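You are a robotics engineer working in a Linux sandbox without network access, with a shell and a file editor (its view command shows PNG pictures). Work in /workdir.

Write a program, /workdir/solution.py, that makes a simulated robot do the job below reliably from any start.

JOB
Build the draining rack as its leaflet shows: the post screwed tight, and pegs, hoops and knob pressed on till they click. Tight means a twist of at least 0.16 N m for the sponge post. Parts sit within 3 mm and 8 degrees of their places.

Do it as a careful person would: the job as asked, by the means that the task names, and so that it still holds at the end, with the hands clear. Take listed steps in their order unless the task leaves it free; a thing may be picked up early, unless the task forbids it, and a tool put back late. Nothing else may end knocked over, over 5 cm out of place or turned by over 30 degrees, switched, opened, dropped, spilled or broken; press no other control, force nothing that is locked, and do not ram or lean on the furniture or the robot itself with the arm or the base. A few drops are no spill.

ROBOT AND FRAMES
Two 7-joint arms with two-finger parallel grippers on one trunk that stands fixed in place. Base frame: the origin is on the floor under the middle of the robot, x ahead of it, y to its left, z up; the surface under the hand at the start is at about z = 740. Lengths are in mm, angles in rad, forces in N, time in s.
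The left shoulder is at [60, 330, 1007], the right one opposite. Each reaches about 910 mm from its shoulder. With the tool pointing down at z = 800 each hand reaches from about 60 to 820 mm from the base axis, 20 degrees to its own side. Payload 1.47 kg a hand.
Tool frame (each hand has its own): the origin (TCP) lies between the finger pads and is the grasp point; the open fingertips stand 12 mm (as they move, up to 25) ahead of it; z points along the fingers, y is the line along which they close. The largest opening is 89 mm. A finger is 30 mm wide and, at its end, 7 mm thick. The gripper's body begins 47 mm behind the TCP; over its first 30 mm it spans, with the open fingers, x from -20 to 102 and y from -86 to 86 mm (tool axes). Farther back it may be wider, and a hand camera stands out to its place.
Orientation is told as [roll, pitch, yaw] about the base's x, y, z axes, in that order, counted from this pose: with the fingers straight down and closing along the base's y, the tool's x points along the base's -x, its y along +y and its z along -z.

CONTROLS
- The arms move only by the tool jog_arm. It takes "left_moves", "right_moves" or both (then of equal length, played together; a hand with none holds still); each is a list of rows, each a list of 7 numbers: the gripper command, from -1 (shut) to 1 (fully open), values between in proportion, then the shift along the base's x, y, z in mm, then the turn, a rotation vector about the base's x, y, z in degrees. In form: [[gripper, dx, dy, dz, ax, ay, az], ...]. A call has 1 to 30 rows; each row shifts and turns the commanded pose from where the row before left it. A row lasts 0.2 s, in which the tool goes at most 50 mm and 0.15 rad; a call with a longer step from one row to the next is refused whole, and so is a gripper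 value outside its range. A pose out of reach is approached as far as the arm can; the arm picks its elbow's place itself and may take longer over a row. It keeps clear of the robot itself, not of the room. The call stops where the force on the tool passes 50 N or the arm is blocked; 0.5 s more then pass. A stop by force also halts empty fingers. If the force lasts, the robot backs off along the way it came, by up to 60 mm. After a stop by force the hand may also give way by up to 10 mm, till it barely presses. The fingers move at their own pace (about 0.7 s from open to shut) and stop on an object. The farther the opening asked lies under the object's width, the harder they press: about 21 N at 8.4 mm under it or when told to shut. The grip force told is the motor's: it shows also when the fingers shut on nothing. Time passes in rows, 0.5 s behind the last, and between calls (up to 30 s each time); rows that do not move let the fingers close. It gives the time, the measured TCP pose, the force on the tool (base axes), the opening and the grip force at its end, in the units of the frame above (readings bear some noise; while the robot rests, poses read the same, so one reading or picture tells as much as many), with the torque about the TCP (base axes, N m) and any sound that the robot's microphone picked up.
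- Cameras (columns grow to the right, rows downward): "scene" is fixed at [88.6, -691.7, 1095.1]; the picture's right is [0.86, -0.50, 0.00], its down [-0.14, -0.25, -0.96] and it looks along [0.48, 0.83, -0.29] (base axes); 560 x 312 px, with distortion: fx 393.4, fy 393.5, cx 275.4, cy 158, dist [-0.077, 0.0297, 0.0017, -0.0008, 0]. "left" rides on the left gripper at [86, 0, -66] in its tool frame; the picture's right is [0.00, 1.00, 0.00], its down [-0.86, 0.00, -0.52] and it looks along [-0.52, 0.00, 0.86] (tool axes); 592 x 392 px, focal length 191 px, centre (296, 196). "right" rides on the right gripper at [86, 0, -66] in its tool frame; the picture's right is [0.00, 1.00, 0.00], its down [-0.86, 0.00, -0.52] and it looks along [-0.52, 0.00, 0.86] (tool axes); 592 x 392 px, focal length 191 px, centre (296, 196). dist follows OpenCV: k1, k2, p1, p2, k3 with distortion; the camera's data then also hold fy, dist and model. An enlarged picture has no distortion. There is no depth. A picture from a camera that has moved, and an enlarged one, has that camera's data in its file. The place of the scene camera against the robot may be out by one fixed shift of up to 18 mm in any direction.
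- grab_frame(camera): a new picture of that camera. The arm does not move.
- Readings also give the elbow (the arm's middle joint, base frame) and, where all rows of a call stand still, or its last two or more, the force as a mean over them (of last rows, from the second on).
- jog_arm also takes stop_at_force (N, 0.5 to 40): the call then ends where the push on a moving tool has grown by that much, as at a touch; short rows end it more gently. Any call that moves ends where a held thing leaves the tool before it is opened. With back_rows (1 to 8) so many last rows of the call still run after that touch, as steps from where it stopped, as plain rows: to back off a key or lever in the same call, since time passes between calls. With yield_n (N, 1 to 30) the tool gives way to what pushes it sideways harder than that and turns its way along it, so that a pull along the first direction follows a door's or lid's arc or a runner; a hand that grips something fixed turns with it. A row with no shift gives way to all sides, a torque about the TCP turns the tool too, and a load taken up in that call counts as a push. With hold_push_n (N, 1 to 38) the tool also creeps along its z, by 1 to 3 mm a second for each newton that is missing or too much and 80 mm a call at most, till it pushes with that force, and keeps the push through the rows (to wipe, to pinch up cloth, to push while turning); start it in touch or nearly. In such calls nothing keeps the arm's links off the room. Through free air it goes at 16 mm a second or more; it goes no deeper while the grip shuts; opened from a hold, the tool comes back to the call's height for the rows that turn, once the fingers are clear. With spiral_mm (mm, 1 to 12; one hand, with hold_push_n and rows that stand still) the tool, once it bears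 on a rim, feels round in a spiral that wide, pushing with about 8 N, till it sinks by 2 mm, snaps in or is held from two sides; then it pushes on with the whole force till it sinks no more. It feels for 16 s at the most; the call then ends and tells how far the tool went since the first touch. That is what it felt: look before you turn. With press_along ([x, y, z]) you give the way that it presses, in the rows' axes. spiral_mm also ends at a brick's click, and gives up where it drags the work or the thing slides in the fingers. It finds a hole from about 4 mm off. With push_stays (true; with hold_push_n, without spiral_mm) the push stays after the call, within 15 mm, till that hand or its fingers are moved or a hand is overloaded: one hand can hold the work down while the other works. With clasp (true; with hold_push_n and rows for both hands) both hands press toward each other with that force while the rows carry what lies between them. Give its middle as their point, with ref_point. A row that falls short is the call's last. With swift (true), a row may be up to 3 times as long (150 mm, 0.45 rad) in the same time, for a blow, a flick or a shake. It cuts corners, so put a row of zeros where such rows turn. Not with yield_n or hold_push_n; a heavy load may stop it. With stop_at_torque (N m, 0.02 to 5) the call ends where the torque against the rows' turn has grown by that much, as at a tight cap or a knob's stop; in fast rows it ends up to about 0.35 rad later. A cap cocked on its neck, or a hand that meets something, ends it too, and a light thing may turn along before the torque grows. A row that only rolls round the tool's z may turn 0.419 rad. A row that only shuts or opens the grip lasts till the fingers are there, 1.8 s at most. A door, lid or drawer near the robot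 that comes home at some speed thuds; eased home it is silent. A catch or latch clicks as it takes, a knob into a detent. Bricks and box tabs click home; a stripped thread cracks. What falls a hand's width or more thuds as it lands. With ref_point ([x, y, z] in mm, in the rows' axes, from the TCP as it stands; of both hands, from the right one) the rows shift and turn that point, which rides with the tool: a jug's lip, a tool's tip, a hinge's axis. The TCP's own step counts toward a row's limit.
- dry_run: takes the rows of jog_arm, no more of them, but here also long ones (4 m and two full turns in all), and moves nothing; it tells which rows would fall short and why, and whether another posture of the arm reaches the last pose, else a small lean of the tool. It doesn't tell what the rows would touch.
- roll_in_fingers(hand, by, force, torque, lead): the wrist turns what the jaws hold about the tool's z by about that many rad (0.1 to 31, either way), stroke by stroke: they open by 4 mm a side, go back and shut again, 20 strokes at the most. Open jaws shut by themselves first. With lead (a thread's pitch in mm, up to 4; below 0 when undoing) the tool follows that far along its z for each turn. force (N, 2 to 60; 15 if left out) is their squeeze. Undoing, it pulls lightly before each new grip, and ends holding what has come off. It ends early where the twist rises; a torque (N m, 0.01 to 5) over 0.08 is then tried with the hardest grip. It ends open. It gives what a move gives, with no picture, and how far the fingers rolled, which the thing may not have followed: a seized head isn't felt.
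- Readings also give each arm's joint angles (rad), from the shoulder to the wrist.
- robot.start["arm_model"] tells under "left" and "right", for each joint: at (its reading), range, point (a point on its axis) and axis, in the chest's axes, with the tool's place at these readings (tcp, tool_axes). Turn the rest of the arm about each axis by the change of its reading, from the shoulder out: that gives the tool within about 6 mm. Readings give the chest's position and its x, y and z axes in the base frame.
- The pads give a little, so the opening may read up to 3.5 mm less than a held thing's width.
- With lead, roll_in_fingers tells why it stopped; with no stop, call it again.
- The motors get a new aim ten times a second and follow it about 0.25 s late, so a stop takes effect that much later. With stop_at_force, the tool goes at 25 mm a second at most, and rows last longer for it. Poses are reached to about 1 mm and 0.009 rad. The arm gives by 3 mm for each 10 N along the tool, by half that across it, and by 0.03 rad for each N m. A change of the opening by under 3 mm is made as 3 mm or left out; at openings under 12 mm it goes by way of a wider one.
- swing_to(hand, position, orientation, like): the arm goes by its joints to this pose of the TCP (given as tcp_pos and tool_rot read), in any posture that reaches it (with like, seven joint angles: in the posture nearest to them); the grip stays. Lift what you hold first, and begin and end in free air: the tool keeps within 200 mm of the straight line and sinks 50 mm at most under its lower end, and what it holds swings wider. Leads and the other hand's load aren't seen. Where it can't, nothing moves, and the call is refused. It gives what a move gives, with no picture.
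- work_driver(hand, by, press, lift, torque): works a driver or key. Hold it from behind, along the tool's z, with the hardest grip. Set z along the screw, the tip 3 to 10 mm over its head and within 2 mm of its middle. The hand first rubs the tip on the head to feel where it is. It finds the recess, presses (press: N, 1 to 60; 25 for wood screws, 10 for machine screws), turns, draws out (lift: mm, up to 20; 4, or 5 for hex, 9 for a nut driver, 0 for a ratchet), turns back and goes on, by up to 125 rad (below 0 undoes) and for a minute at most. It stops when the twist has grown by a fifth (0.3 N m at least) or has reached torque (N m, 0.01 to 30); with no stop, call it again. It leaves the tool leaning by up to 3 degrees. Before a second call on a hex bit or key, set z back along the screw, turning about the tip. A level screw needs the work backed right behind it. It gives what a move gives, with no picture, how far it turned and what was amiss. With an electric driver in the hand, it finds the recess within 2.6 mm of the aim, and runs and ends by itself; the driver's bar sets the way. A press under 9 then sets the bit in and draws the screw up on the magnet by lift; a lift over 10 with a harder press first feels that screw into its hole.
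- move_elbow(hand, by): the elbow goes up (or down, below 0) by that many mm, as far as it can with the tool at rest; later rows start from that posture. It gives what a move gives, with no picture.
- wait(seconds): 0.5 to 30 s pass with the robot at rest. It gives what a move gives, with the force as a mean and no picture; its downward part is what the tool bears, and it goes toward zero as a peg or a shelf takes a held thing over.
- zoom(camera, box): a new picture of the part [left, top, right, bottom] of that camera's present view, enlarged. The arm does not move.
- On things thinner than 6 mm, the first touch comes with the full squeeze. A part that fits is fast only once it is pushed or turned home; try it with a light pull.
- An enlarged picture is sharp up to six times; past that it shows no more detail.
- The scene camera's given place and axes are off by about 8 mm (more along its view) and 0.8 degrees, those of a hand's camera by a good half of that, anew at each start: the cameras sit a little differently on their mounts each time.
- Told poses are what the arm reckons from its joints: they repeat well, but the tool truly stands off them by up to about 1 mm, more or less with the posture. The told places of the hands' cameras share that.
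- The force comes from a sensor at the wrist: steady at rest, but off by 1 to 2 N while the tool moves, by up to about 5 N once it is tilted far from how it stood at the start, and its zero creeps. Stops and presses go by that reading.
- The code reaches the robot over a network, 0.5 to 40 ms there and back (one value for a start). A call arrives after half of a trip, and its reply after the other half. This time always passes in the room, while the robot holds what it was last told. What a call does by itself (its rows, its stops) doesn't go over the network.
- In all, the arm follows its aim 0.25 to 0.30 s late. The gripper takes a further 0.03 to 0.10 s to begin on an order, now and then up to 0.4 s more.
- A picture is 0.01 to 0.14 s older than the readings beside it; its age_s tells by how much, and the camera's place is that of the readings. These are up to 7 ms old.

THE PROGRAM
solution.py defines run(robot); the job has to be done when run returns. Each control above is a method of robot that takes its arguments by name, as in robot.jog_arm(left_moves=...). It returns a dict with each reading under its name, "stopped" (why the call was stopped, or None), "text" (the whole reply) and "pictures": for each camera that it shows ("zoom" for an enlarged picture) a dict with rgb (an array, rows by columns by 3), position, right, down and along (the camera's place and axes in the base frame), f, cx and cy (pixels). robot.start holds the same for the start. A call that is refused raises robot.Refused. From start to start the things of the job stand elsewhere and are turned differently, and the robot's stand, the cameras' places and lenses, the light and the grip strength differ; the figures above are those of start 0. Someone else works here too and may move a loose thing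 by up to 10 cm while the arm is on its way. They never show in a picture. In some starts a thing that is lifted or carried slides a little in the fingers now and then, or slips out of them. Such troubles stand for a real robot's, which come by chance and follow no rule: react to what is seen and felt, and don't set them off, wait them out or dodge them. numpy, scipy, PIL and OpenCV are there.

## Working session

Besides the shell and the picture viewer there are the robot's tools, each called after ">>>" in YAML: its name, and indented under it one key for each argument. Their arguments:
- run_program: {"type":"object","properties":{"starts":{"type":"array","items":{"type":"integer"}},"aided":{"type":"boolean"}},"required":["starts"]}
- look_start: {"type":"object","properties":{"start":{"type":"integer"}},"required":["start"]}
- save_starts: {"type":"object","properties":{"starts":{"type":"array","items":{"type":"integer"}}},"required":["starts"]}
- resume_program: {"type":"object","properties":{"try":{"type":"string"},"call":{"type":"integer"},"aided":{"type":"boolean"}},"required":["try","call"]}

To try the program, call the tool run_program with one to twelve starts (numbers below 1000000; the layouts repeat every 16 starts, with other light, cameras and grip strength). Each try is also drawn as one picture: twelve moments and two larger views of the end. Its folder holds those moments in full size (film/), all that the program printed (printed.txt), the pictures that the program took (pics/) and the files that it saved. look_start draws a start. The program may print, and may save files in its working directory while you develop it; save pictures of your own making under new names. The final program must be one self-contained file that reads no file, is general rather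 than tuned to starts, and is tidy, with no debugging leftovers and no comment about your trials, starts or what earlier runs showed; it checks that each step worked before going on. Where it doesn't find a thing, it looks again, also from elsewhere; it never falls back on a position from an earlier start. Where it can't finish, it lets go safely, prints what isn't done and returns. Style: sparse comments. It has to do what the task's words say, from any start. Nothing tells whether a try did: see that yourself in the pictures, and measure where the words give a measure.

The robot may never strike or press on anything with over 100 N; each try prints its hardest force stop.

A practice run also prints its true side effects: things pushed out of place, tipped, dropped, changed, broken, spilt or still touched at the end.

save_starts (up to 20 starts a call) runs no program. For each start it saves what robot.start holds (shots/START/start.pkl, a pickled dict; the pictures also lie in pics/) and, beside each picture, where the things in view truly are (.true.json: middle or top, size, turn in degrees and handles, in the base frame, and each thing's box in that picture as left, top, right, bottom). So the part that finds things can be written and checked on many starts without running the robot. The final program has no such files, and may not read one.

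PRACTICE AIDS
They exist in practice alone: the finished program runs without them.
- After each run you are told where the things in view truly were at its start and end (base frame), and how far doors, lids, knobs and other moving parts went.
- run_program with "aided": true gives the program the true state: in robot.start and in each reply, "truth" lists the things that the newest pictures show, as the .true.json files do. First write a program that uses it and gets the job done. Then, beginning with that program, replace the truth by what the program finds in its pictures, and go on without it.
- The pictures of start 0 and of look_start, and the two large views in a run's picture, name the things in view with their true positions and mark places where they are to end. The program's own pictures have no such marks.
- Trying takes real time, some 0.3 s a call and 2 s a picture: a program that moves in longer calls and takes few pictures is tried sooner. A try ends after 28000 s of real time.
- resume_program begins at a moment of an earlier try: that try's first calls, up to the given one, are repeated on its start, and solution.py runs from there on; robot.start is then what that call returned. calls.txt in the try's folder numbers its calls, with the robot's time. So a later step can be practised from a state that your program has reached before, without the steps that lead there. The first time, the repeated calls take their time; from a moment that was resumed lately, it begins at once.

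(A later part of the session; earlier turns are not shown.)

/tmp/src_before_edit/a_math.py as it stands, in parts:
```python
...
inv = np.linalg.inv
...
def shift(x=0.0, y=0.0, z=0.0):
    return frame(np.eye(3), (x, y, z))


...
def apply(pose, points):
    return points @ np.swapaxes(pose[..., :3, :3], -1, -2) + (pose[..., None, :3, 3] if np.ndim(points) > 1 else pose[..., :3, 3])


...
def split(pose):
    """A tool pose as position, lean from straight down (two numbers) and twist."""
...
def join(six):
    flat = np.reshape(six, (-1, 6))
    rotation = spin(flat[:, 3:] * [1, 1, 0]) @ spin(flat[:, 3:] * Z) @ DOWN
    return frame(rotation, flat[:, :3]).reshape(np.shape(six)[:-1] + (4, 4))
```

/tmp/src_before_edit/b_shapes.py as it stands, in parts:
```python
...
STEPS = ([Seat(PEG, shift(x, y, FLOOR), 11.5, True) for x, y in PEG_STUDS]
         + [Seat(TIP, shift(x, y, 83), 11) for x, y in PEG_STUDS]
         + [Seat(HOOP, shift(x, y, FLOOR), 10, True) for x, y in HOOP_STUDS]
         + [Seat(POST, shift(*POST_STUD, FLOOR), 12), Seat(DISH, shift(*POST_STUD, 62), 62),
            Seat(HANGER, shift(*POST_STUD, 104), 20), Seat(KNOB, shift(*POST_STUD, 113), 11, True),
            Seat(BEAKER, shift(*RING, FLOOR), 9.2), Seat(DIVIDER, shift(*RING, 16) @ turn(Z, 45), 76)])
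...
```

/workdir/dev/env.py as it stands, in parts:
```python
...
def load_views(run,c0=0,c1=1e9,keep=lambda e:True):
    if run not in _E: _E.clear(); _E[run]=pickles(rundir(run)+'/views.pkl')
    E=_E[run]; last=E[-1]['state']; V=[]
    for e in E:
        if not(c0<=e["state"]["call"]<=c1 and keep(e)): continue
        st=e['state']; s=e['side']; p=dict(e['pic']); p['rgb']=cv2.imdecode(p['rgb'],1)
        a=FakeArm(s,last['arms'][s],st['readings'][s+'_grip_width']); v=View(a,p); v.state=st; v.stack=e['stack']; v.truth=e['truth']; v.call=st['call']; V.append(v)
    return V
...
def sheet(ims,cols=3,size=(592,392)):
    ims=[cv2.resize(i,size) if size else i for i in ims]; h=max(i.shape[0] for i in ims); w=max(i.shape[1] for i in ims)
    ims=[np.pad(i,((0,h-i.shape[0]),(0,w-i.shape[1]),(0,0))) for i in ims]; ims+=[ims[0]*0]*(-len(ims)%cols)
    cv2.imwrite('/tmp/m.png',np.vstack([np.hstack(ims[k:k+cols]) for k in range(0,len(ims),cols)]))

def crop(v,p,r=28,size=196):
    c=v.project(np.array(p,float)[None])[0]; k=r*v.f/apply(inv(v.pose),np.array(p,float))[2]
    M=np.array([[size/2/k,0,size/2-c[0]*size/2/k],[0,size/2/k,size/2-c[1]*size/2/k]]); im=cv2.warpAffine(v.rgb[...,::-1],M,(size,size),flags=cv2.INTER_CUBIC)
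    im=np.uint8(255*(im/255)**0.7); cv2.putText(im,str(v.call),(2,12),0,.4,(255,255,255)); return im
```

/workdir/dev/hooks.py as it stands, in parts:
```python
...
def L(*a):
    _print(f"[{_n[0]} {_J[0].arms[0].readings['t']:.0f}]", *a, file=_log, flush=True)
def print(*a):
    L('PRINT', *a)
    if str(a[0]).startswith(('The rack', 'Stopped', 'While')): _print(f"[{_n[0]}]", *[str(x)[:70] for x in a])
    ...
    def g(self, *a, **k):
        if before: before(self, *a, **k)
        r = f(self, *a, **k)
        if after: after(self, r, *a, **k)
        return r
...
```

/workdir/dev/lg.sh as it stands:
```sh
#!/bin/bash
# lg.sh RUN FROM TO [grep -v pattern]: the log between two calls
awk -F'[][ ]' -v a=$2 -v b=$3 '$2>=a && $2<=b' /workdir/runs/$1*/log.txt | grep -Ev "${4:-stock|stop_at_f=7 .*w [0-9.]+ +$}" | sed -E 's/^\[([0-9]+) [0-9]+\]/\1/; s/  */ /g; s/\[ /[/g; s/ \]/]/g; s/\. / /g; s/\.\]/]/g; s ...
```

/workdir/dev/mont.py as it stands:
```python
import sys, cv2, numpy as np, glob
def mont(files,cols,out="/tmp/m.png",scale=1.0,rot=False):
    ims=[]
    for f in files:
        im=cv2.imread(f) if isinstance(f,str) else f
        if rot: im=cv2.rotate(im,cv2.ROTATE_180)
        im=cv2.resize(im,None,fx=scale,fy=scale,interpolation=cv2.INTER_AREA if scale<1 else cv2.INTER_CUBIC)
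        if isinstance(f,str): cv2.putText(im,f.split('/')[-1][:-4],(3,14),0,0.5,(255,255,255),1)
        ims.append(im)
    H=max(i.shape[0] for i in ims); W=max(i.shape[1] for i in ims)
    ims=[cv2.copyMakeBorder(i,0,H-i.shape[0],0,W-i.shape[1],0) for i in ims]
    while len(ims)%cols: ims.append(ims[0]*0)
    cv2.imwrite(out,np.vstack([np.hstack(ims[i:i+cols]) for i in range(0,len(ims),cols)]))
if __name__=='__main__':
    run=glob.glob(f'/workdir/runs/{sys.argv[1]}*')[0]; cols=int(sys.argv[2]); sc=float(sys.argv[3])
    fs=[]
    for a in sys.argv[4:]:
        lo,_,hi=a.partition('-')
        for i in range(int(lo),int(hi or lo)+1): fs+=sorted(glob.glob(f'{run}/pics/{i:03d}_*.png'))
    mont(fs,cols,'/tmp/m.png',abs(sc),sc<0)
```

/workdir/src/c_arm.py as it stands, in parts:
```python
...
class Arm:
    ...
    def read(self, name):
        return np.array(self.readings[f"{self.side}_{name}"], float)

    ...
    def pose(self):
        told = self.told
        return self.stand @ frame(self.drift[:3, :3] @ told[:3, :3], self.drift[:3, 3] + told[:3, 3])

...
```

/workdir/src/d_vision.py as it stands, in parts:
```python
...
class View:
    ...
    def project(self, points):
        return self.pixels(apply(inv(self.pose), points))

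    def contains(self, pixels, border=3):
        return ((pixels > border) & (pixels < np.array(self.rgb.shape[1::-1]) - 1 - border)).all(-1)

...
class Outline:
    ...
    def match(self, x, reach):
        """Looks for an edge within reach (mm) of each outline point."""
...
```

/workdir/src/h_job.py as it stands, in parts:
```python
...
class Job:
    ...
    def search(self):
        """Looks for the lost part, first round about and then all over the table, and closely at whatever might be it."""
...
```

```bash
cd /workdir; grep -n "STEP" runs/036_start83*/log.txt | head -12; W=210 dev/lg.sh 036_start83 195 290
```

```text
4:[20 20] STEP 0 cup peg
25:[70 76] STEP 1 cup peg
42:[114 120] STEP 2 cup peg
59:[157 165] STEP 3 cup peg
82:[217 224] STEP 4 peg tip
101:[268 266] STEP 5 peg tip
114:[302 295] STEP 6 peg tip
128:[335 328] STEP 7 peg tip
157:[415 401] STEP 8 plate hoop
176:[462 436] STEP 9 plate hoop
192:[498 466] STEP 10 plate hoop
208:[537 496] STEP 11 plate hoop
197 l 10 f2.5 [674.8 -114.2 807.7] F [0.1 0 0.2] w 13.7 row 5: TOUCH 
203 bear 8 [-0.3 0.1 10.5 0 -0] -> [-0.6 -0.1 5.7 0.2 0.1] F [0.1 -0.4 1.4] 
203 10.1:3(0.9) 9.3:5(1.6) 8.5:6(0.3) 6.1:7(0.3) 5.7:8(1.4) 5.7:1(0.4)
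209 l 1 [674.8 -114.4 797.8] F [1.2 0.2 11.4] w 13.7 snap
210 bear 26 [-0.6 -0.1 5.7 0.2 0.1] -> [-0.6 -0.1 0.5 0.3 -0] F [-0.1 0.4 0.7] snap
210 5.8:4(1.1) 5.7:7(2.7) 5.8:10(1.7) 5.3:11(1.5) 4.8:13(0.1) 0.4:12(0.8) 0.5:1(0.4)
211 grip 27 27.6 0.0 [674.8 -114.5 797.8] [0.5 0 0.1]
217 sight_rack q 0.78 n 433 [0.8 0.2 -0.1 -0]
217 TILT q 0.92 [-0 -0 0] [-0 0.2]
217 sits q 0.90 n 116 [-0.1 0.2 0.1]
217 STEP 4 peg tip
217 MOVE peg tip [467.7 -119.2 749.2] left lean 15+ skew 0 cost 3.0 final
226 grip 0 16.1 25.0 [465 -119.6 771.4] [0.5 -0.1 0.3]
226 insert
229 sight_rack q 0.68 n 576 [-2.3 1.4 0.2 0.2]
229 peek q 0.79 n 30 [0.4 0.8]
233 sight_load q 0.84/0.84 [-0.4 -0 0.2] [0 -0.5 0]
236 l 10 f2.5 [694.1 32 864.4] F [0.5 -0.4 1] w 16.1 row 5: TOUCH 
241 bear 8 [-0.4 0.1 10.7 0.1 0.1] -> [0.4 -0.5 10.6 -0.5 -0.1] F [-0.1 0 0.1] 
241 10.6:3(0.3) 10.7:6(1.1) 10.6:8(0.9) 10.4:8(0.7) 10.6:0(0.1)
245 l 10 f2.5 [696.8 31.6 864.2] F [0 0.2 1] w 16.1 row 5: TOUCH 
250 bear 8 [2.1 -0.1 10.5 0.3 -0.2] -> [2.6 0.4 9.8 0.1 -0.1] F [0.1 0.5 1] 
250 10.5:3(0.7) 10.2:6(1.0) 10.1:8(0.9) 9.8:8(0.4) 9.8:1(0.5)
254 l 10 f2.5 [696.3 30.1 863.2] F [0.5 0.2 0.9] w 18.4 row 6: TOUCH 
261 bear 8 [1.8 -1.9 9.5 0 0.3] -> [2.6 -1.4 4.8 0.3 0.2] F [0.5 -0.1 -0.1] 
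261 9.5:2(0.5) 9.2:5(0.8) 7.5:5(1.1) 6.6:7(1.0) 6.0:8(1.0) 5.5:8(0.4) 4.8:-0(0.5)
262 grip 32 32.4 0.1 [697.2 30.2 859.5] [0.8 -0.3 0.2]
268 sight_rack q 0.59 n 576 [2 -1.8 -0.6 -0.1]
268 sits q 0.58 n 101 [0.9 0 -1.3]
268 STEP 5 peg tip
268 MOVE peg tip [501.4 246.7 749.2] left lean 15+ skew 0 cost 3.0 final
277 grip 0 16.1 24.9 [499.3 245.5 770.2] [0.2 0.3 0.4]
277 insert
280 sight_rack q 0.62 n 695 [1 -0.1 0.4 -0.1]
280 peek q 0.74 n 31 [-0.1 0]
284 sight_load q 0.81/0.81 [-0 -0 0.2] [0 -0.5 0]
287 l 10 f2.5 [692.9 -16.3 861.9] F [0.5 0.2 0.7] w 18.4 row 5: TOUCH 
```

```bash
cd /workdir; W=210 dev/lg.sh 036_start83 286 416; W=210 dev/lg.sh 036_start76 0 2000 | awk '/STEP 7/,/STEP 8/'
```

```text
287 l 10 f2.5 [692.9 -16.3 861.9] F [0.5 0.2 0.7] w 18.4 row 5: TOUCH 
295 bear 8 [-0.2 0.7 9.7 0.1 0] -> [0.2 -1 -0.5 0.3 -0.1] F [-0.9 1.3 2.8] 
295 6.2:-0(0.2) 4.3:-0(0.3) 2.0:-0(0.5) 99.5:2(1.2) 99.5:4(1.4) 99.5:7(1.2) 99.4:9(1.7) 99.5:3(1.6)
296 grip 32 32.4 0.1 [693.5 -17.9 850.6] [0.3 -0.1 0.5]
302 sight_rack q 0.55 n 761 [-0.6 -0.3 -1 0]
302 sits q 0.83 n 99 [0.2 -1 -0.1]
302 STEP 6 peg tip
302 MOVE peg tip [502.6 -271.3 749.2] right lean 15+ skew 0 cost 3.4 final
305 SWING [0.1 -0.7 -0.6 2.4 -0.4 1.3 -0.3]
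314 grip 0 16.1 24.8 [503.5 -272.5 771.4] [0.2 0 0.2]
314 insert
317 sight_rack q 0.69 n 809 [0.6 0.6 1 0.1]
317 peek q 0.59 n 30 [0.4 0.9]
321 sight_load q 0.81/0.81 [-1 0 0.4] [-0 -0.9 0]
324 r 10 f2.5 [696.6 -63.2 853.3] F [0.3 -0.3 0.4] w 18.8 row 10: TOUCH 
328 bear 8 [0.9 -1.2 -0.1 0.2 0.2] -> [0.7 -0.8 -0.2 0.3 -0.4] F [0 -0.1 0.9] 
328 99.8:3(0.3) 99.8:6(0.4) 99.8:8(0.8) 99.8:1(0.1)
329 grip 32 31.9 0.0 [696.5 -63.2 853.2] [0.3 -0.1 0]
335 sight_rack q 0.69 n 856 [2.4 -0.2 -0.2 -0.2]
335 sits q 0.72 n 99 [0.8 0.8 -1]
335 STEP 7 peg tip
335 MOVE peg tip [531.8 333.9 749.2] left lean 30+ skew 0 cost 4.4 final
338 SWING [0.1 -0.7 -0.6 2.4 -0.4 1.3 -0.3]
347 grip 0 16.1 25.4 [529.2 337.7 772.8] [0.3 0.1 0.1]
347 insert
350 sight_rack q 0.68 n 626 [0.4 0 -0.2 -0.2]
350 peek q 0.50 n 26 [0 0.1]
354 sight_load q 0.78/0.78 [-0.3 0 0.2] [0 -0.5 0]
357 l 10 f2.5 [694.2 -111.4 867] F [0.3 -0.3 0.6] w 16.1 row 4: TOUCH 
362 bear 8 [0.3 -0.3 12.7 -0 0.1] -> [0.3 -0.7 12.2 -0.1 0] F [0.1 -0.2 0.9] 
362 12.6:3(0.1) 12.5:5(0.5) 12.4:8(0.5) 12.2:9(0.6) 12.2:1(0.2)
366 l 10 f2.5 [696.2 -112.1 866.6] F [0.3 -0.4 0.8] w 16.1 row 4: TOUCH 
370 bear 8 [2.4 -0.9 12.3 -0.1 0] -> [2.6 -1.1 12.2 -0.2 0] F [0.4 0 0.8] 
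370 12.3:3(0.4) 12.3:6(0.9) 12.2:8(0.9) 12.2:1(0.4)
374 l 10 f2.5 [694.7 -113.6 866.5] F [0.3 -0.2 0.9] w 16.1 row 4: TOUCH 
379 bear 8 [0.9 -2.4 12.2 -0.2 0] -> [0.6 -2.4 12.2 -0.1 0.1] F [0.1 0.3 0.8] 
379 12.2:2(0.4) 12.1:6(0.1) 12.2:8(1.3) 12.1:9(1.5) 12.2:1(0.3)
383 l 10 f2.5 [694 -112.7 866.5] F [0.3 -0.3 0.7] w 16.1 row 4: TOUCH 
388 bear 8 [0.2 -1.6 12.2 -0.1 0.1] -> [0.1 -1.5 12.2 0.2 -0.1] F [0.1 -0.1 1] 
388 12.1:3(0.6) 12.1:6(0.6) 12.0:7(0.4) 12.1:10(0.8) 12.2:1(0.1)
392 l 10 f2.5 [691.8 -111.8 866.7] F [0.4 -0.6 1] w 16.1 row 4: TOUCH 
396 bear 8 [-2.2 -0.6 12.4 0.2 0] -> [-2 -1 12.4 0.1 0.1] F [-0.1 -0.1 1] 
396 12.4:3(0.4) 12.3:6(1.3) 12.3:9(1.3) 12.4:1(0.1)
400 l 10 f2.5 [693.1 -109.5 864.4] F [0.7 -0.3 -0.2] w 18.8 row 6: TOUCH 
408 bear 8 [-0.6 1.7 10.1 -0.3 0] -> [-0.2 1.5 0.6 -0.1 0.1] F [-0.2 -0.1 1.3] 
408 7.9:-0(0.6) 4.8:0(0.4) 2.9:0(0.1) 0.7:1(0.3) 0.5:4(0.6) 0.5:6(0.4) 0.4:9(1.3) 0.6:1(0.2)
409 grip 32 32.4 0.1 [693.5 -109.5 854.9] [0.6 -0.5 0.3]
415 sight_rack q 0.60 n 519 [-2 -1.2 0.2 0.3]
415 sits q 0.92 n 104 [0.2 -0.6 0.2]
415 STEP 8 plate hoop
415 MOVE plate hoop [692 193.2 778.7] left lean 0+ skew 0 cost 2.0 final
532 STEP 7 peg tip
532 MOVE peg tip [442 -108 749.2] left lean 60+ skew 0 cost 6.1 final
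541 grip 0 16.0 28.3 [444.8 -108.7 772.1] [0 -1 -0.1]
541 insert
544 sight_rack q 0.69 n 612 [0.2 0.5 0 0.1]
544 peek q 0.76 n 34 [0.5 0.2]
548 sight_load q 0.62/0.80 [3.2 -0.1 -0.2] [0 -22.9 0]
552 sight_load q 0.69/0.87 [-1.2 0 2.6] [0 -8.7 0]
555 l 10 f2.5 [643.3 -123.8 862.6] F [-0.5 -0.6 1.1] w 16.0 row 3: TOUCH 
562 bear 8 [0.8 -0.7 17.1 -0.1 0.3] -> [2.4 -0.8 14.1 0.2 0.3] F [0.7 0.2 -3.4] 
562 16.9:0(0.5) 16.9:3(0.6) 16.4:5(0.8) 16.0:8(0.8) 15.7:8(0.5) 15.3:8(0.7) 14.1:-3(0.7)
566 l 10 f2.5 [644.9 -123.3 854.6] F [0.2 -0.8 0.4] w 18.9 row 6: TOUCH 
572 bear 8 [2.3 0.1 9 0.3 -0.2] -> [4.4 -0.1 7.9 0.3 -0.3] F [0.3 0.3 0.8] 
572 8.9:3(0.3) 8.8:6(0.4) 8.3:7(0.2) 8.0:8(0.4) 7.8:9(0.6) 7.9:1(0.4)
573 grip 32 32.3 0.0 [646 -123.6 853.5] [-0.2 -0.7 -0.3]
579 sight_rack q 0.60 n 542 [0.6 -1.2 0.1 -0.1]
579 sits q 0.53 n 116 [0.6 0.2 -0.2]
579 STEP 8 plate hoop
```

```bash
cd /workdir; cat dev/sm.py; ls runs | tail -30; ls runs/036_start83*
```

```text
"""sm.py RUN...: one line for each step"""
import sys,glob,re
for pat in sys.argv[1:]:
  for d in sorted(glob.glob(f'/workdir/runs/{pat}*')):
    out=[]; 
    for l in open(d+'/log.txt'):
        m=re.match(r'\[(\d+) \d+\] (.*)',l)
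        if not m: continue
        c,t=m[1],m[2].strip()
        if t.startswith('STEP'): out.append(f'| {t.split()[1]}@{c}')
        elif t.startswith('MOVE'): x=re.search(r'(left|right) lean (\S+) skew (\S+)',t); out.append(x[1][0]+('I' if 'IMPRO' in t else x[2]+('s' if x[3]!='0' else '')+('' if 'final' in t else '>')))
        elif t.startswith('bear 8'): out.append('.')
        elif t.startswith('bear') and 'snap' not in t and 'click' not in t: out.append('NOCLICK')
        elif t.startswith('TILT'):
            a=[float(v) for v in t[t.rindex('[')+1:-1].split()]; n=(a[0]**2+a[1]**2)**.5
            if n>1.5: out.append('T%.1f'%n)
        elif t.startswith('PRINT found'):
            v=[float(x) for x in re.findall(r'-?\d+\.?\d*',t)]; out.append('F(%.0f,%.0f,%.0f;%.0f)%s'%(v[0],v[1],v[2]-740,v[5],'/' if t.endswith('True') else '^' if 'True' in t else ''))
        elif t.startswith('PRINT DROP'): out.append('DROP')
        elif t.startswith('PRINT'):
            for k,w in (('slipped','slip'),('nowhere','nowhere'),('met some','met'),('not shut','noshut'),('caught','caught'),('within reach','noreach'),('not go onto','noseat'),('get through','nothru'),('get there','nothere'),('no room','noroom'),('Stopped','STOP'),('NOT SIT','notsit'),('base is not','nobase')):
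                if k in t: out.append('!'+w+('@'+c if w!='slip' else '')); break
            else: out.append('!'+t.split(': ')[-1][-28:].replace(' ','_'))
        elif t in('press','tighten','survey','draw','unwind'): out.append(t)
        elif t.startswith('CLEARING'): out.append('C:'+t.split('[')[0].replace('False','').split()[-1])
        elif t=='make_room': out.append('room')
        elif t.startswith('ELBOW'): out.append('E')
    s=' '.join(out).replace(' .','.').replace('DROP !slip','DROP'); s=re.sub(r'(?<!\S)(\S+)( \1)+(?!\S)',r'\1*',s); s=re.sub(r'\.{5,}',lambda m:'.%d'%len(m[0]),s); print(d.split('/')[-1],s)
030_start58
030_start59
030_start63
031_start48
031_start49
031_start50
031_start51
032_start64
032_start65
032_start66
032_start67
032_start68
032_start69
032_start70
032_start71
033_start67
034_start67
035_start67
036_start72
036_start73
036_start74
036_start75
036_start76
036_start77
036_start78
036_start79
036_start80
036_start81
036_start82
036_start83
calls.txt
film
film.png
log.txt
pics
printed.txt
solution.py
states.pkl
views.pkl
```

```bash
cd /workdir; cat > /tmp/a.py <<'E'
exec(open('/workdir/dev/env.py').read())
V=load_views('036_start83',229,2000)
ims=[]
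for v in V:
    p=(v.state['base']@STEPS[4].pose@shift(z=9))[:3,3]
    c=v.project(p[None])[0]
    if v.contains(c[None],8)[0] and apply(inv(v.pose),p)[2]>30: ims.append(crop(v,p,24,196))
print(len(ims)); sheet(ims[:32],8,None)
E
python3 /tmp/a.py
```

```text
13
```

View /tmp/m.png

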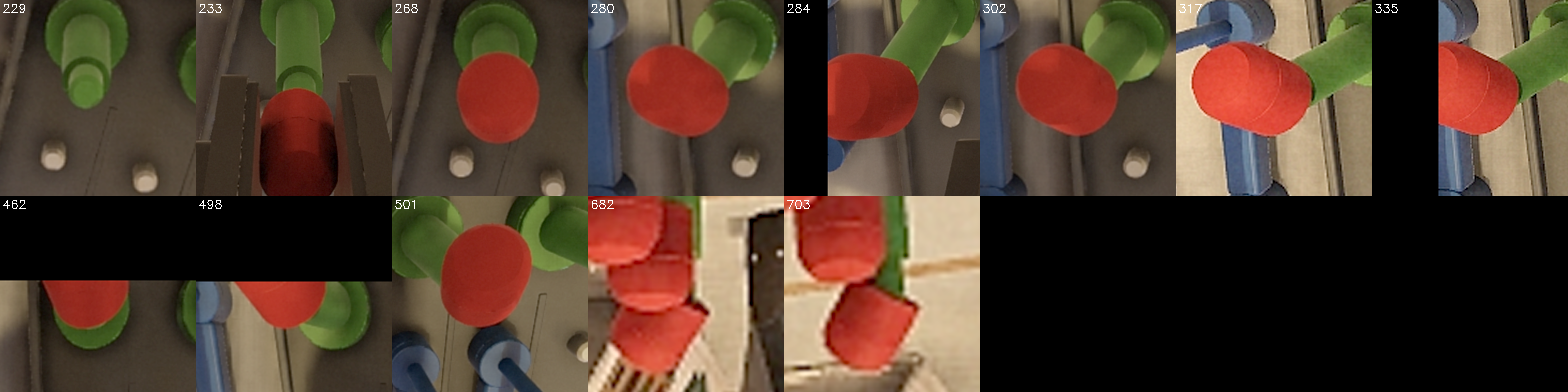

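```bash
cd /workdir; cat > dev/ins.py <<'E'
import sys,glob,re,collections,numpy as np
D=collections.defaultdict(list); N=collections.defaultdict(list)
for pat in sys.argv[1:]:
  for d in sorted(glob.glob(f'/workdir/runs/{pat}*')):
    try: L=open(d+'/log.txt').read().split('\n')
    except: continue
    kind=None;n=0
    for i,l in enumerate(L):
        m=re.match(r'\[(\d+) \d+\] STEP \d+ (.*)',l)
        if m: kind=m[2]
        if l.endswith('] insert') or l.endswith(' insert'): n=0
        m=re.search(r'bear 8 \[(.*?)\] -> \[(.*?)\]',l)
        if m:
            n+=1
            a,b=[[float(x) for x in g.split()] for g in m.groups()]
            nxt=' '.join(L[i+2:i+3])
            if 'grip' in nxt or 'snap' in nxt or 'bear 26' in nxt or 'screw' in nxt or 'sight' not in nxt and 'TOUCH' not in nxt and 'PRINT' not in nxt:
                D[kind].append((b[2],a[2],d.split('/')[-1],l.split()[0])); N[kind].append(n)
for k,v in D.items():
    h=np.array([x[0] for x in v]); print(k,len(v),np.percentile(h,[0,5,25,50,75,95,100]).round(1),'pokes',np.bincount(N[k])[1:])
    print('     ',[(x[0],x[1],x[2][:3]+x[2][9:],x[3]) for x in sorted(v)[-7:]])
E
python3 dev/ins.py 02 03
```

```text
cup peg 200 [ 3.6  4.7  5.7  6.4  7.1  8.3 10.1] pokes [193   2   1   1   2   0   1]
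      [(8.5, 13.4, '03271', '[84'), (8.5, 13.5, '02536', '[183'), (8.6, 12.9, '03269', '[124'), (8.6, 13.7, '02838', '[115'), (8.9, 13.4, '03683', '[143'), (9.1, 16.0, '03682', '[130'), (10.1, 13.7, '03270', '[122')]
peg tip 191 [-3.3 -1.3 -0.7 -0.3  0.2  1.2  7.9] pokes [163  15   2   1   2   6   1   0   0   1]
      [(1.6, 11.4, '03149', '[401'), (1.6, 11.4, '03265', '[428'), (1.6, 12.1, '02843', '[443'), (3.2, 11.3, '03059', '[384'), (3.2, 12.5, '03682', '[309'), (4.8, 9.5, '03683', '[261'), (7.9, 9.0, '03676', '[572')]
plate hoop 188 [-2.5  0.9  1.8  2.1  2.6  3.2  6.2] pokes [186   2]
      [(3.2, 3.2, '02838', '[492'), (3.5, 11.5, '02947', '[375'), (3.7, 13.6, '02216', '[553'), (4.0, 3.8, '03674', '[404'), (4.0, 4.0, '02843', '[629'), (4.0, 4.1, '02841', '[531'), (6.2, 8.5, '02435', '[423')]
sponge post 41 [3.9 4.1 4.8 5.4 6.5 7.2 9.2] pokes [40  0  0  0  0  1]
      [(6.9, 6.9, '03680', '[584'), (7.0, 7.0, '03270', '[699'), (7.1, 7.1, '03063', '[573'), (7.2, 7.2, '03269', '[525'), (7.2, 7.2, '03682', '[665'), (7.8, 13.4, '02945', '[523'), (9.2, 6.7, '03672', '[799')]
sponge dish 55 [-4.7 -4.3 -3.5 -0.5  0.   0.6  1.1] pokes [54  1]
      [(0.4, 40.4, '03672', '[904'), (0.5, 0.5, '03150', '[998'), (0.5, 39.7, '03271', '[671'), (0.6, 0.6, '02945', '[610'), (0.7, 38.5, '03270', '[803'), (0.8, 57.4, '03682', '[795'), (1.1, 1.1, '03151', '[846')]
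brush hanger 49 [-4.9 -4.4 -1.1  0.5  0.9  1.8  2.1] pokes [49]
      [(1.5, 1.5, '03678', '[680'), (1.5, 19.1, '03675', '[908'), (1.5, 20.8, '03676', '[930'), (1.7, 20.9, '03151', '[919'), (1.8, 21.8, '03683', '[783'), (2.0, 20.0, '03265', '[885'), (2.1, 22.8, '03682', '[838')]
knob 35 [-1.   0.1  1.2  1.5  2.2  3.1  3.5] pokes [31  0  0  3  1]
      [(2.4, 10.9, '03680', '[755'), (2.5, 12.0, '03674', '[728'), (2.6, 11.0, '03678', '[713'), (2.7, 4.0, '03679', '[695'), (3.1, 3.0, '02946', '[709'), (3.2, 3.2, '03683', '[813'), (3.5, 11.8, '03676', '[963')]
cutlery beaker 37 [-0.5 -0.4 -0.1  0.2  0.7  1.7  2.6] pokes [35  0  2]
      [(1.1, 1.0, '03674', '[765'), (1.1, 7.4, '02540', '[917'), (1.4, 1.5, '03680', '[792'), (1.5, 1.6, '02946', '[745'), (1.6, 6.1, '03269', '[738'), (1.9, 2.0, '03683', '[849'), (2.6, 2.9, '03676', '[1004')]
cutlery divider 35 [-3.2 -1.3 -0.6 -0.1  0.3  0.7  6.3] pokes [34  0  0  0  0  0  0  1]
      [(0.4, 0.6, '03672', '[1041'), (0.5, 0.4, '03269', '[771'), (0.5, 0.5, '03676', '[1034'), (0.5, 0.5, '03682', '[1819'), (0.7, 0.6, '02946', '[776'), (0.7, 75.9, '02434', '[935'), (6.3, 6.4, '02540', '[951')]
```

```bash
cd /workdir; python3 dev/sm.py 036_start75; W=190 dev/lg.sh 036_start75 545 830 | grep -v "^[0-9]* [0-9.:()-]* [0-9.:()-]* " | cut -c1-190 | head -150
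```

```text
036_start75 survey | 0@19 l65+. | 1@57 l45-. | 2@99 l65+. | 3@138 r45-. | 4@180 l15+. | 5@217 l15+. | 6@252 l30+. | 7@283 l30+.6 | 8@360 l0+. | 9@399 l0+ !slip F(641,169,39;10) l0+ !slip F(623,132,54;10)/ l45+> l0+. | 10@516 l0+. | 11@551 l15+. | 12@587 draw r65+s> r0+ !_shifted_between_the_fingers r0+ !noshut@670 F(506,-13,16;-1) r45-> E unwind r0+. tighten C:beaker !utlery_beaker_was_in_the_way F(752,-213,40;10) tighten | 13@826 r15+. | 14@873 r15+ r15+. | 15@915 r15+. | 16@954 r15+. | 17@985 r0+. !PRINT_The_rack_is_built.
545 grip 20 20.0 0.2 [641.4 48.8 841.6] [0 0.3 -0.5]
551 sight_rack q 0.87 n 1614 [-0.7 -0.4 -0.1 -0]
551 TILT q 0.90 [-0 -0 0.1] [-0.5 -0]
551 sits q 0.92 n 254 [-0.2 -0.1 0.5]
551 STEP 11 plate hoop
551 MOVE plate hoop [797.1 246.3 778.7] left lean 15+ skew 0 cost 3.0 final
560 grip 0 6.0 26.9 [785.4 242.7 829.4] [0.2 0.2 -0.2]
560 insert
563 sight_rack q 0.90 n 1001 [0.4 -0 0.2 0]
567 sight_load q 0.94/0.94 [-0.1 0 0.1] [0 -0 0.1]
570 l 9 f2.5 [639.3 13.8 842.5] F [-0.1 0 0] w 6.0 row 9: TOUCH 
574 bear 8 [-0.4 -0.6 1.5 0.1 0.2] -> [0.1 -0.9 1.5 -0 0.3] F [-0.1 0 1] 
579 l 1 [639.5 15 841.1] F [-2.2 0.4 13.2] w 6.0 snap
580 bear 26 [0.1 -0.9 1.5 -0 0.3] -> [0.1 0.2 0.1 -0.1 0.5] F [0.7 0.1 0.5] snap
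581 grip 20 20.0 0.0 [639.3 14.9 840.7] [-0.1 0 -0.5]
587 sight_rack q 0.93 n 1668 [-0.5 0.1 0.1 -0.1]
587 TILT q 0.91 [0 -0 0] [0.2 -0.1]
587 sits q 0.93 n 216 [0.1 -0.1 -0]
587 STEP 12 sponge post
590 SWING [0.1 -0.7 -0.6 2.4 -0.4 1.3 -0.3]
590 draw
593 sight_rack q 0.60 n 1072 [0.6 -0.3 -0 0.1]
594 r 2 f5 [638.9 -96.2 784] F [0 0.8 0.3] w 0.0 
595 r 13 f2 [639 -96.2 776] F [0 0.6 0.4] w 0.0 row 11: TOUCH 
597 r 12 f18 [598.4 -108.4 780.5] F [4.9 4.7 1.2] w 0.0 
598 find_rack
609 sight_rack q 0.31 n 778 [0.2 7.4 0.6 -2.7]
609 sight_rack q 0.78 n 825 [1.9 11.2 -0.5 -4.9]
609 sight_rack q 0.95 n 989 [-0.3 -0 0.7 -0.3]
609 sight_rack q 0.89 n 765 [-1.5 1.2 0.7 -0.1]
609 sight_rack q 0.88 n 766 [0 0.3 -1 -0.1]
609 sight_rack q 0.95 n 991 [-0.3 -0.3 0.5 -0.1]
609 sight_rack q 0.05 n 829 [1.5 -1.9 0.2 2.5]
609 sight_rack q 0.04 n 845 [-3.3 -1 0 -0.3]
609 sight_rack q 0.05 n 859 [7.3 -1.1 -0 3]
609 base [657.4 -14.1 739.9] -94.9
609 MOVE sponge post [648.4 -292.4 756.1] right lean 65+ skew 22 cost 6.9 [518 166 740]
618 grip 0 18.0 28.2 [649.9 -298.6 771.9] [-0.9 0.5 2]
618 put_down
621 sight_load q 0.73/0.74 [1.2 0.1 0.2] [-0.1 -0.2 -0]
623 r 11 f3 [497.7 165.6 789.3] F [-1.3 -0.2 0.2] w 18.0 row 9: TOUCH 
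624 grip 32 32.0 0.0 [497.7 165.6 789.3] [-1.5 -0.2 0]
630 SWING [0.1 -0.7 -0.6 2.4 -0.4 1.3 -0.3]
630 MOVE sponge post [518 166 795.8] right lean 0+ skew 0 cost 2.5 final
639 grip 0 12.8 28.0 [519 166.4 819.6] [-0.1 0.4 0.4]
639 insert
641 r 11 [700.3 -112.3 859.8] F [-0.2 0.8 -0.7] w 12.8 pop
645 sight_rack q 0.85 n 324 [0.4 -0.5 0.2 -0]
649 sight_load q 0.21/0.43 [0 0 0] [0 0 0]
649 PRINT sponge post: the post has shifted between the fingers
651 set_aside
651 put_down
654 sight_load q 0.14/0.39 [0 0 0] [0 0 0]
656 r 11 f3 [490.5 -9.4 810.1] F [-0.3 0.6 -0.4] w 12.8 
657 grip 27 26.8 0.1 [490.5 -9.4 810.1] [-0.3 0.6 0.3]
660 MOVE sponge post [492 -10 795.8] right lean 0+ skew 0 cost 2.2 final
669 grip 0 0.0 22.8 [495.2 -8.8 819.1] [-0.2 0.4 0.3]
670 grip 27 26.8 0.0 [495.2 -8.8 819.2] [-0.3 0.5 0.3]
670 PRINT sponge post: the fingers did not shut on the sponge post
670 search
679 candidates [('1.37', [506.0, -13.0, 756.0], [-10.0, 3.0, -1.0], 0), ('1.21', [504.0, -16.0, 756.0], [-9.0, 3.0, -1.0], 0), ('0.76', [496.0, -8.0, 796.0], [0.0, 0.0, 10.0], 0)]
688 candidates [('1.63', [506.0, -13.0, 756.0], [-10.0, 3.0, -1.0], 0), ('1.63', [506.0, -13.0, 756.0], [-10.0, 3.0, -1.0], 0), ('1.63', [506.0, -13.0, 756.0], [-10.0, 3.0, -1.0], 0), ('1.63
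688 PRINT found sponge post [505.8 -13 756.1] [-9.5 2.7 -1.2] False False
688 MOVE sponge post [505.8 -13 756.1] right lean 45- skew 0 cost 5.2 [490 80 740]
697 grip 0 18.0 27.4 [506.4 -8.1 770.6] [-1.1 0.2 0]
697 put_down
698 DRY 24 t: row 22, 23, 24 (row 22: joint 7 at its end (1 is at the shoulder); short by 3.0 mm and 0.175 rad; another posture of the arm reaches the last pose)
699 ELBOW [225 -216 1227] [0.5 0.6 0.4 2.1 -1.7 1 2.5]
700 DRY 24 t: row 22, 23, 24 (row 22: joint 7 at its end (1 is at the shoulder); short by 3.0 mm and 0.175 rad; another posture of the arm reaches the last pose)
700 unwind
706 sight_load q 0.62/0.63 [0.7 0.1 -0.3] [-0.3 -0.2 0]
708 r 11 f3 [494.7 60.9 791] F [-0.8 0.3 0.2] w 18.0 row 8: TOUCH 
709 grip 32 31.5 0.0 [494.7 60.9 791] [-0.9 0.3 0.1]
712 MOVE sponge post [490 80 795.8] right lean 0+ skew 0 cost 2.2 final
721 grip 0 12.8 28.5 [490.2 80.8 819.1] [-0.4 0.5 0.2]
721 insert
727 sight_rack q 0.86 n 331 [0.2 -0 0.1 -0]
731 sight_load q 0.77/0.77 [0.3 -0.1 0.5] [0.2 -0.3 -0]
734 r 10 f2.5 [699.4 -113.4 836.5] F [0.4 0.7 -1.6] w 12.8 row 7: TOUCH 
739 bear 8 [0.2 -0.4 5.7 0.1 -0.1] -> [0.8 -0.6 5.7 -0.4 -0] F [0.1 0.2 -0.1] 
739 screw
740 twist -0.010 roll 2.31
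741 r 13 hold_push=5 [699.1 -113 835.1] F [-2.3 -0.7 3.7] w 12.8 
742 grip 30 30.0 0.1 [699.1 -113 835.1] [-0.5 0.4 0.1]
746 grip 0 12.8 28.7 [699.4 -113.3 835] [-0.2 0.6 0.2]
747 twist -0.010 roll 2.35
748 r 13 hold_push=5 [699.2 -112.7 833.7] F [-2.6 -0.6 5.9] w 12.8 
749 grip 30 30.0 0.1 [699.2 -112.7 833.7] [-0.3 0.5 0.2]
753 grip 0 12.8 27.7 [698.6 -113 834.2] [-0.6 -0.2 0.3]
754 twist -0.010 roll 2.36
755 r 13 hold_push=5 [698.9 -113.1 832.8] F [-2.8 -2.3 4.9] w 12.8 
756 grip 30 30.0 0.1 [698.9 -113.1 832.8] [-0.4 0.2 0.3]
760 grip 0 12.8 28.3 [698.9 -112.8 833.3] [-0.7 -0.4 0.2]
761 twist 0.010 roll 2.35
762 r 13 hold_push=5 [699.2 -112.8 831.9] F [-3 -1.5 5.2] w 12.8 
763 twist 0.010 roll -2.33
764 grip 30 30.0 0.1 [699.2 -112.8 831.9] [-0.4 0.4 0.2]
768 grip 0 12.8 28.0 [698.9 -113.2 831.7] [-0.4 0.8 0.4]
769 twist 0.010 roll 2.35
770 r 13 hold_push=5 [699.8 -111.9 830.4] F [-0.2 2.3 3.5] w 12.8 
771 twist 0.100 roll -2.34
772 grip 27 26.8 0.2 [699.5 -113.2 826.8] [-0.4 0.3 0.1]
778 sight_rack q 0.61 n 968 [0.4 0 -0.2 0.1]
778 sits q 0.82 n 149 [0 0 0.1]
778 tighten
778 CLEARING cutlery beaker [492 -10 740]
781 PRINT sponge post: the cutlery beaker was in the way
781 search
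790 candidates [('1.87', [752.0, -213.0, 780.0], [-0.0, 0.0, 10.0], 0), ('1.65', [752.0, -213.0, 780.0], [0.0, -0.0, -10.0], 0), ('1.16', [751.0, -216.0, 794.0], [0.0, -1.0, 10.0], 1), ('1.0
799 candidates [('1.89', [752.0, -213.0, 780.0], [0.0, 0.0, 10.0], 0), ('1.87', [752.0, -213.0, 780.0], [0.0, 0.0, 10.0], 0), ('1.87', [752.0, -213.0, 780.0], [0.0, 0.0, 10.0], 0), ('1.87', 
799 PRINT found cutlery beaker [752 -212.8 779.6] [0 0 10] False False
802 sight_rack q 0.83 n 560 [-0.3 0.1 -0.3 -0]
802 sits q 0.86 n 93 [-0.3 -0.1 0.2]
802 tighten
805 sight_rack q 0.70 n 619 [0.7 0.2 -0.1 -0.1]
809 twist -0.064 roll 0.75
810 grip 0 29.5 27.7 [694.7 -117.6 787.6] [-1.1 -0.6 0.6]
812 twist 0.069 roll 0.71
814 twist 0.101 roll 0.68
816 twist 0.140 roll 0.65
818 twist 0.170 roll 0.62
820 twist 0.214 roll 0.60
821 grip 44 44.0 0.1 [693.9 -116.6 787.3] [-1.2 -0.4 0.1]
826 sight_rack q 0.75 n 547 [-0.7 -0.1 0.1 -0]
826 sits q 0.87 n 82 [0.2 -0.2 -0.1]
826 STEP 13 sponge dish
826 MOVE sponge dish [593.2 -198 747.5] right lean 15+ skew 0 cost 3.0 final
```

```bash
cd /workdir; grep -n "" runs/036_start75/calls.txt | sed -n 636,646p | cut -c1-900; grep -l " pop" runs/0[23]*/log.txt; grep -ho "w [0-9.]* .*" runs/0[23]*/log.txt | sed 's/w [0-9.]* //; s/row [0-9]*: //' | cut -c1-70 | sort | uniq -c | sort -rn | head -20
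```

```text
636:636 604.4 s dry_run
637:637 607.2 s jog_arm
638:638 608.4 s jog_arm
639:639 609.3 s jog_arm
640:640 609.4 s dry_run
641:641 612.2 s jog_arm
642:642 614.9 s jog_arm
643:643 614.9 s dry_run
644:644 615.8 s jog_arm
645:645 615.8 s zoom
646:646 615.9 s dry_run
runs/028_start41/log.txt
runs/028_start43/log.txt
runs/036_start75/log.txt
runs/036_start77/log.txt
    554  
    425  snap
    254 row 8 (left hand): TOUCH 
    208 row 5 (right hand): TOUCH 
    197 row 4 (right hand): TOUCH 
    176 row 8 (right hand): TOUCH 
    161 cost -1.4 IMPROVISED
    141 row 5 (left hand): TOUCH 
    137 cost 3.0 final
    102 row 9 (left hand): TOUCH 
     90 cost 2.9 final
     89 row 9 (right hand): TOUCH 
     82 row 3 (right hand): TOUCH 
     81 cost 2.0 final
     76 row 4 (left hand): TOUCH 
     74 row 10 (left hand): TOUCH 
     70 cost 3.3 final
     69 cost 2.3 final
     68 row 6 (right hand): TOUCH 
     66 row 6 (left hand): TOUCH 
```

```bash
cd /workdir; cat src/f_terrain.py; cat > /tmp/a.py <<'E'
exec(open('/workdir/dev/env.py').read())
V=load_views('036_start75',609,730)
print([(v.call,v.stack[:2]) for v in V])
ims=[cv2.resize(v.rgb[...,::-1],(592,392)) for v in V if v.call in (633,645,649,654,727,609)]
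sheet(ims,3)
E
python3 /tmp/a.py
```

```text
# ---------------------------------------------------------------- what is in the way

MAP_LOW, MAP_HIGH, MAP_STEP = np.array([200.0, -760.0]), np.array([1000.0, 760.0]), 2.0
MARGINS = (2, 5, 9, 15, 22)


def clutter_map(views, parts, front):
    """Heights of the things that are no part of the job: the space that no view shows to be empty."""
    solids = [solid for part in parts for solid in part.solids]
    filled, weight = volume(views, "thing", MAP_LOW, MAP_HIGH, 32, [view.hand() | view.cover(solids, 3) for view in views])
    full = np.uint8((filled > 0.8) & (weight > 1.5))
    layer, heights = cv2.morphologyEx(full[:5].min(0), cv2.MORPH_OPEN, np.ones((4, 4), np.uint8)), np.zeros_like(full[0])
    for level, cells in enumerate(full):
        layer = cv2.morphologyEx(cells, cv2.MORPH_OPEN, np.ones((3, 3), np.uint8)) & cv2.dilate(layer, disc(1))
        heights[layer > 0] = (level + 1) * CELL
    heights = cv2.resize(heights, None, fx=CELL / MAP_STEP, fy=CELL / MAP_STEP, interpolation=cv2.INTER_NEAREST)
    heights[:max(0, int((front - MAP_LOW[0]) / MAP_STEP))] = 0
    return heights * (Terrain(0 * heights, parts).grown[15] == 0)


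def skin(solids, spacing):
    """Points spread over the faces of some solids."""
    points = []
    for solid in solids:
        for corners in solid[ConvexHull(solid).simplices]:
            count = int(norm(corners - corners[[1, 2, 0]], axis=1).max() / spacing * 1.5) + 1
            i, j = np.triu_indices(count + 1)
            points.append(np.c_[i, j - i, count - j] @ corners / count)
    points = np.vstack(points)
    points = points[np.argsort(-norm(points - points.mean(0), axis=1))]
    return points[np.unique(np.round(points / spacing), axis=0, return_index=True)[1]]


@lru_cache(None)
def hand_skin(*openings):
    """Points on the fingers and on the rest of the hand, at these openings."""
    return (skin([s for opening in openings for s in finger_solids(opening)], 4),
            skin(gripper_solids(max(openings))[4:] + WRIST, 11))


class Terrain:
    """A map of heights above the table."""

    def __init__(self, clutter, parts):
        solids = [solid for part in parts for solid in (placed(part.pose, RELIEF) if part.kind is BASE else part.solids)]
        top = np.zeros_like(clutter)
        for solid in sorted(solids, key=lambda s: s[:, 2].max()):
            corners = np.int32(np.round((solid[:, :2] - MAP_LOW)[:, ::-1] / MAP_STEP * 8))
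            cv2.fillConvexPoly(top, cv2.convexHull(corners), int(np.clip(round(solid[:, 2].max() - TABLE), 0, 255)), shift=3)
        self.top = np.maximum(top, clutter)
        self.grown = {margin: cv2.dilate(self.top, disc(margin / MAP_STEP)) for margin in (0, *MARGINS)}
        self.grown["wrist"] = cv2.dilate(self.grown[22], np.ones((43, 43), np.uint8))

    def cells(self, points):
        cells = np.int32((points[..., :2] - MAP_LOW) / MAP_STEP + 0.5).clip(0, np.array(self.top.shape) - 1)
        return cells[..., 0], cells[..., 1]

    def depth(self, points, margin):
        """How far the deepest point lies under the top of whatever is within the margin of it."""
        return (self.grown[margin][self.cells(points)] + (TABLE - points[..., 2])).max(-1)

    def room(self, points, level):
        """How far each point is from whatever rises above a level, up to a hand's width."""
        return np.minimum(cv2.distanceTransform(np.uint8(self.top < level - TABLE), cv2.DIST_L2, 3)[self.cells(points)] * MAP_STEP, 80)

    def crowding(self, arm, poses, openings):
        """A cost for each tool pose that grows as the room around the hand shrinks; infinite if it would touch."""
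        cost = np.where(self.depth(arm.wrist(poses)[:, None], "wrist") < -52, 0, np.inf)
        for near, wide, price, step in ((2, 5, np.inf, 12), *zip(MARGINS, MARGINS[1:], (np.inf, 2.0, 0.6, 0.25), (1,) * 4)):
            free = np.isfinite(cost)
            fingers, body = (apply(poses[free], points[::step]) for points in hand_skin(*openings))
            cost[free] += np.where((self.depth(fingers, near) > -0.5) | (self.depth(body, wide) > -near - 2), price, 0)
        return cost

    def free_spots(self, area, near, count, avoid=()):
        """Places within the hull of some points that have room around them and are far from some others, the best first."""
        inside = cv2.fillConvexPoly(np.zeros_like(self.top), cv2.convexHull(np.int32((area - MAP_LOW)[:, ::-1] / MAP_STEP)), 1)
        room = cv2.distanceTransform(np.uint8(self.top == 0) & cv2.dilate(inside, disc(20)), cv2.DIST_L2, 3) * MAP_STEP
        places = np.moveaxis(np.indices(room.shape), 0, -1) * MAP_STEP + MAP_LOW
        for spot in avoid:
            room = np.minimum(room, np.maximum(norm(places - spot[:2], axis=2) / 2.5, 1))
        score = np.minimum(room, 80) - 0.05 * norm(places - near, axis=2)
        spots = []
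        for _ in range(count):
            spots.append(places[np.unravel_index(score.argmax(), score.shape)])
            score[norm(places - spots[-1], axis=2) < 90] = -np.inf
        return spots
[(609, ['views_over', 'find_rack']), (612, ['sight_part', 'pick']), (621, ['put_down', 'carry']), (633, ['sight_part', 'pick']), (645, ['peek', 'insert']), (649, ['insert', 'mount']), (654, ['put_down', 'set_aside']), (663, ['sight_part', 'pick']), (673, ['views_over', 'search']), (676, ['views_over', 'search']), (679, ['views_over', 'search']), (682, ['views_over', 'search']), (685, ['views_over', 'search']), (688, ['views_over', 'search']), (691, ['sight_part', 'pick']), (706, ['put_down', 'carry']), (715, ['sight_part', 'pick']), (727, ['peek', 'insert'])]
```

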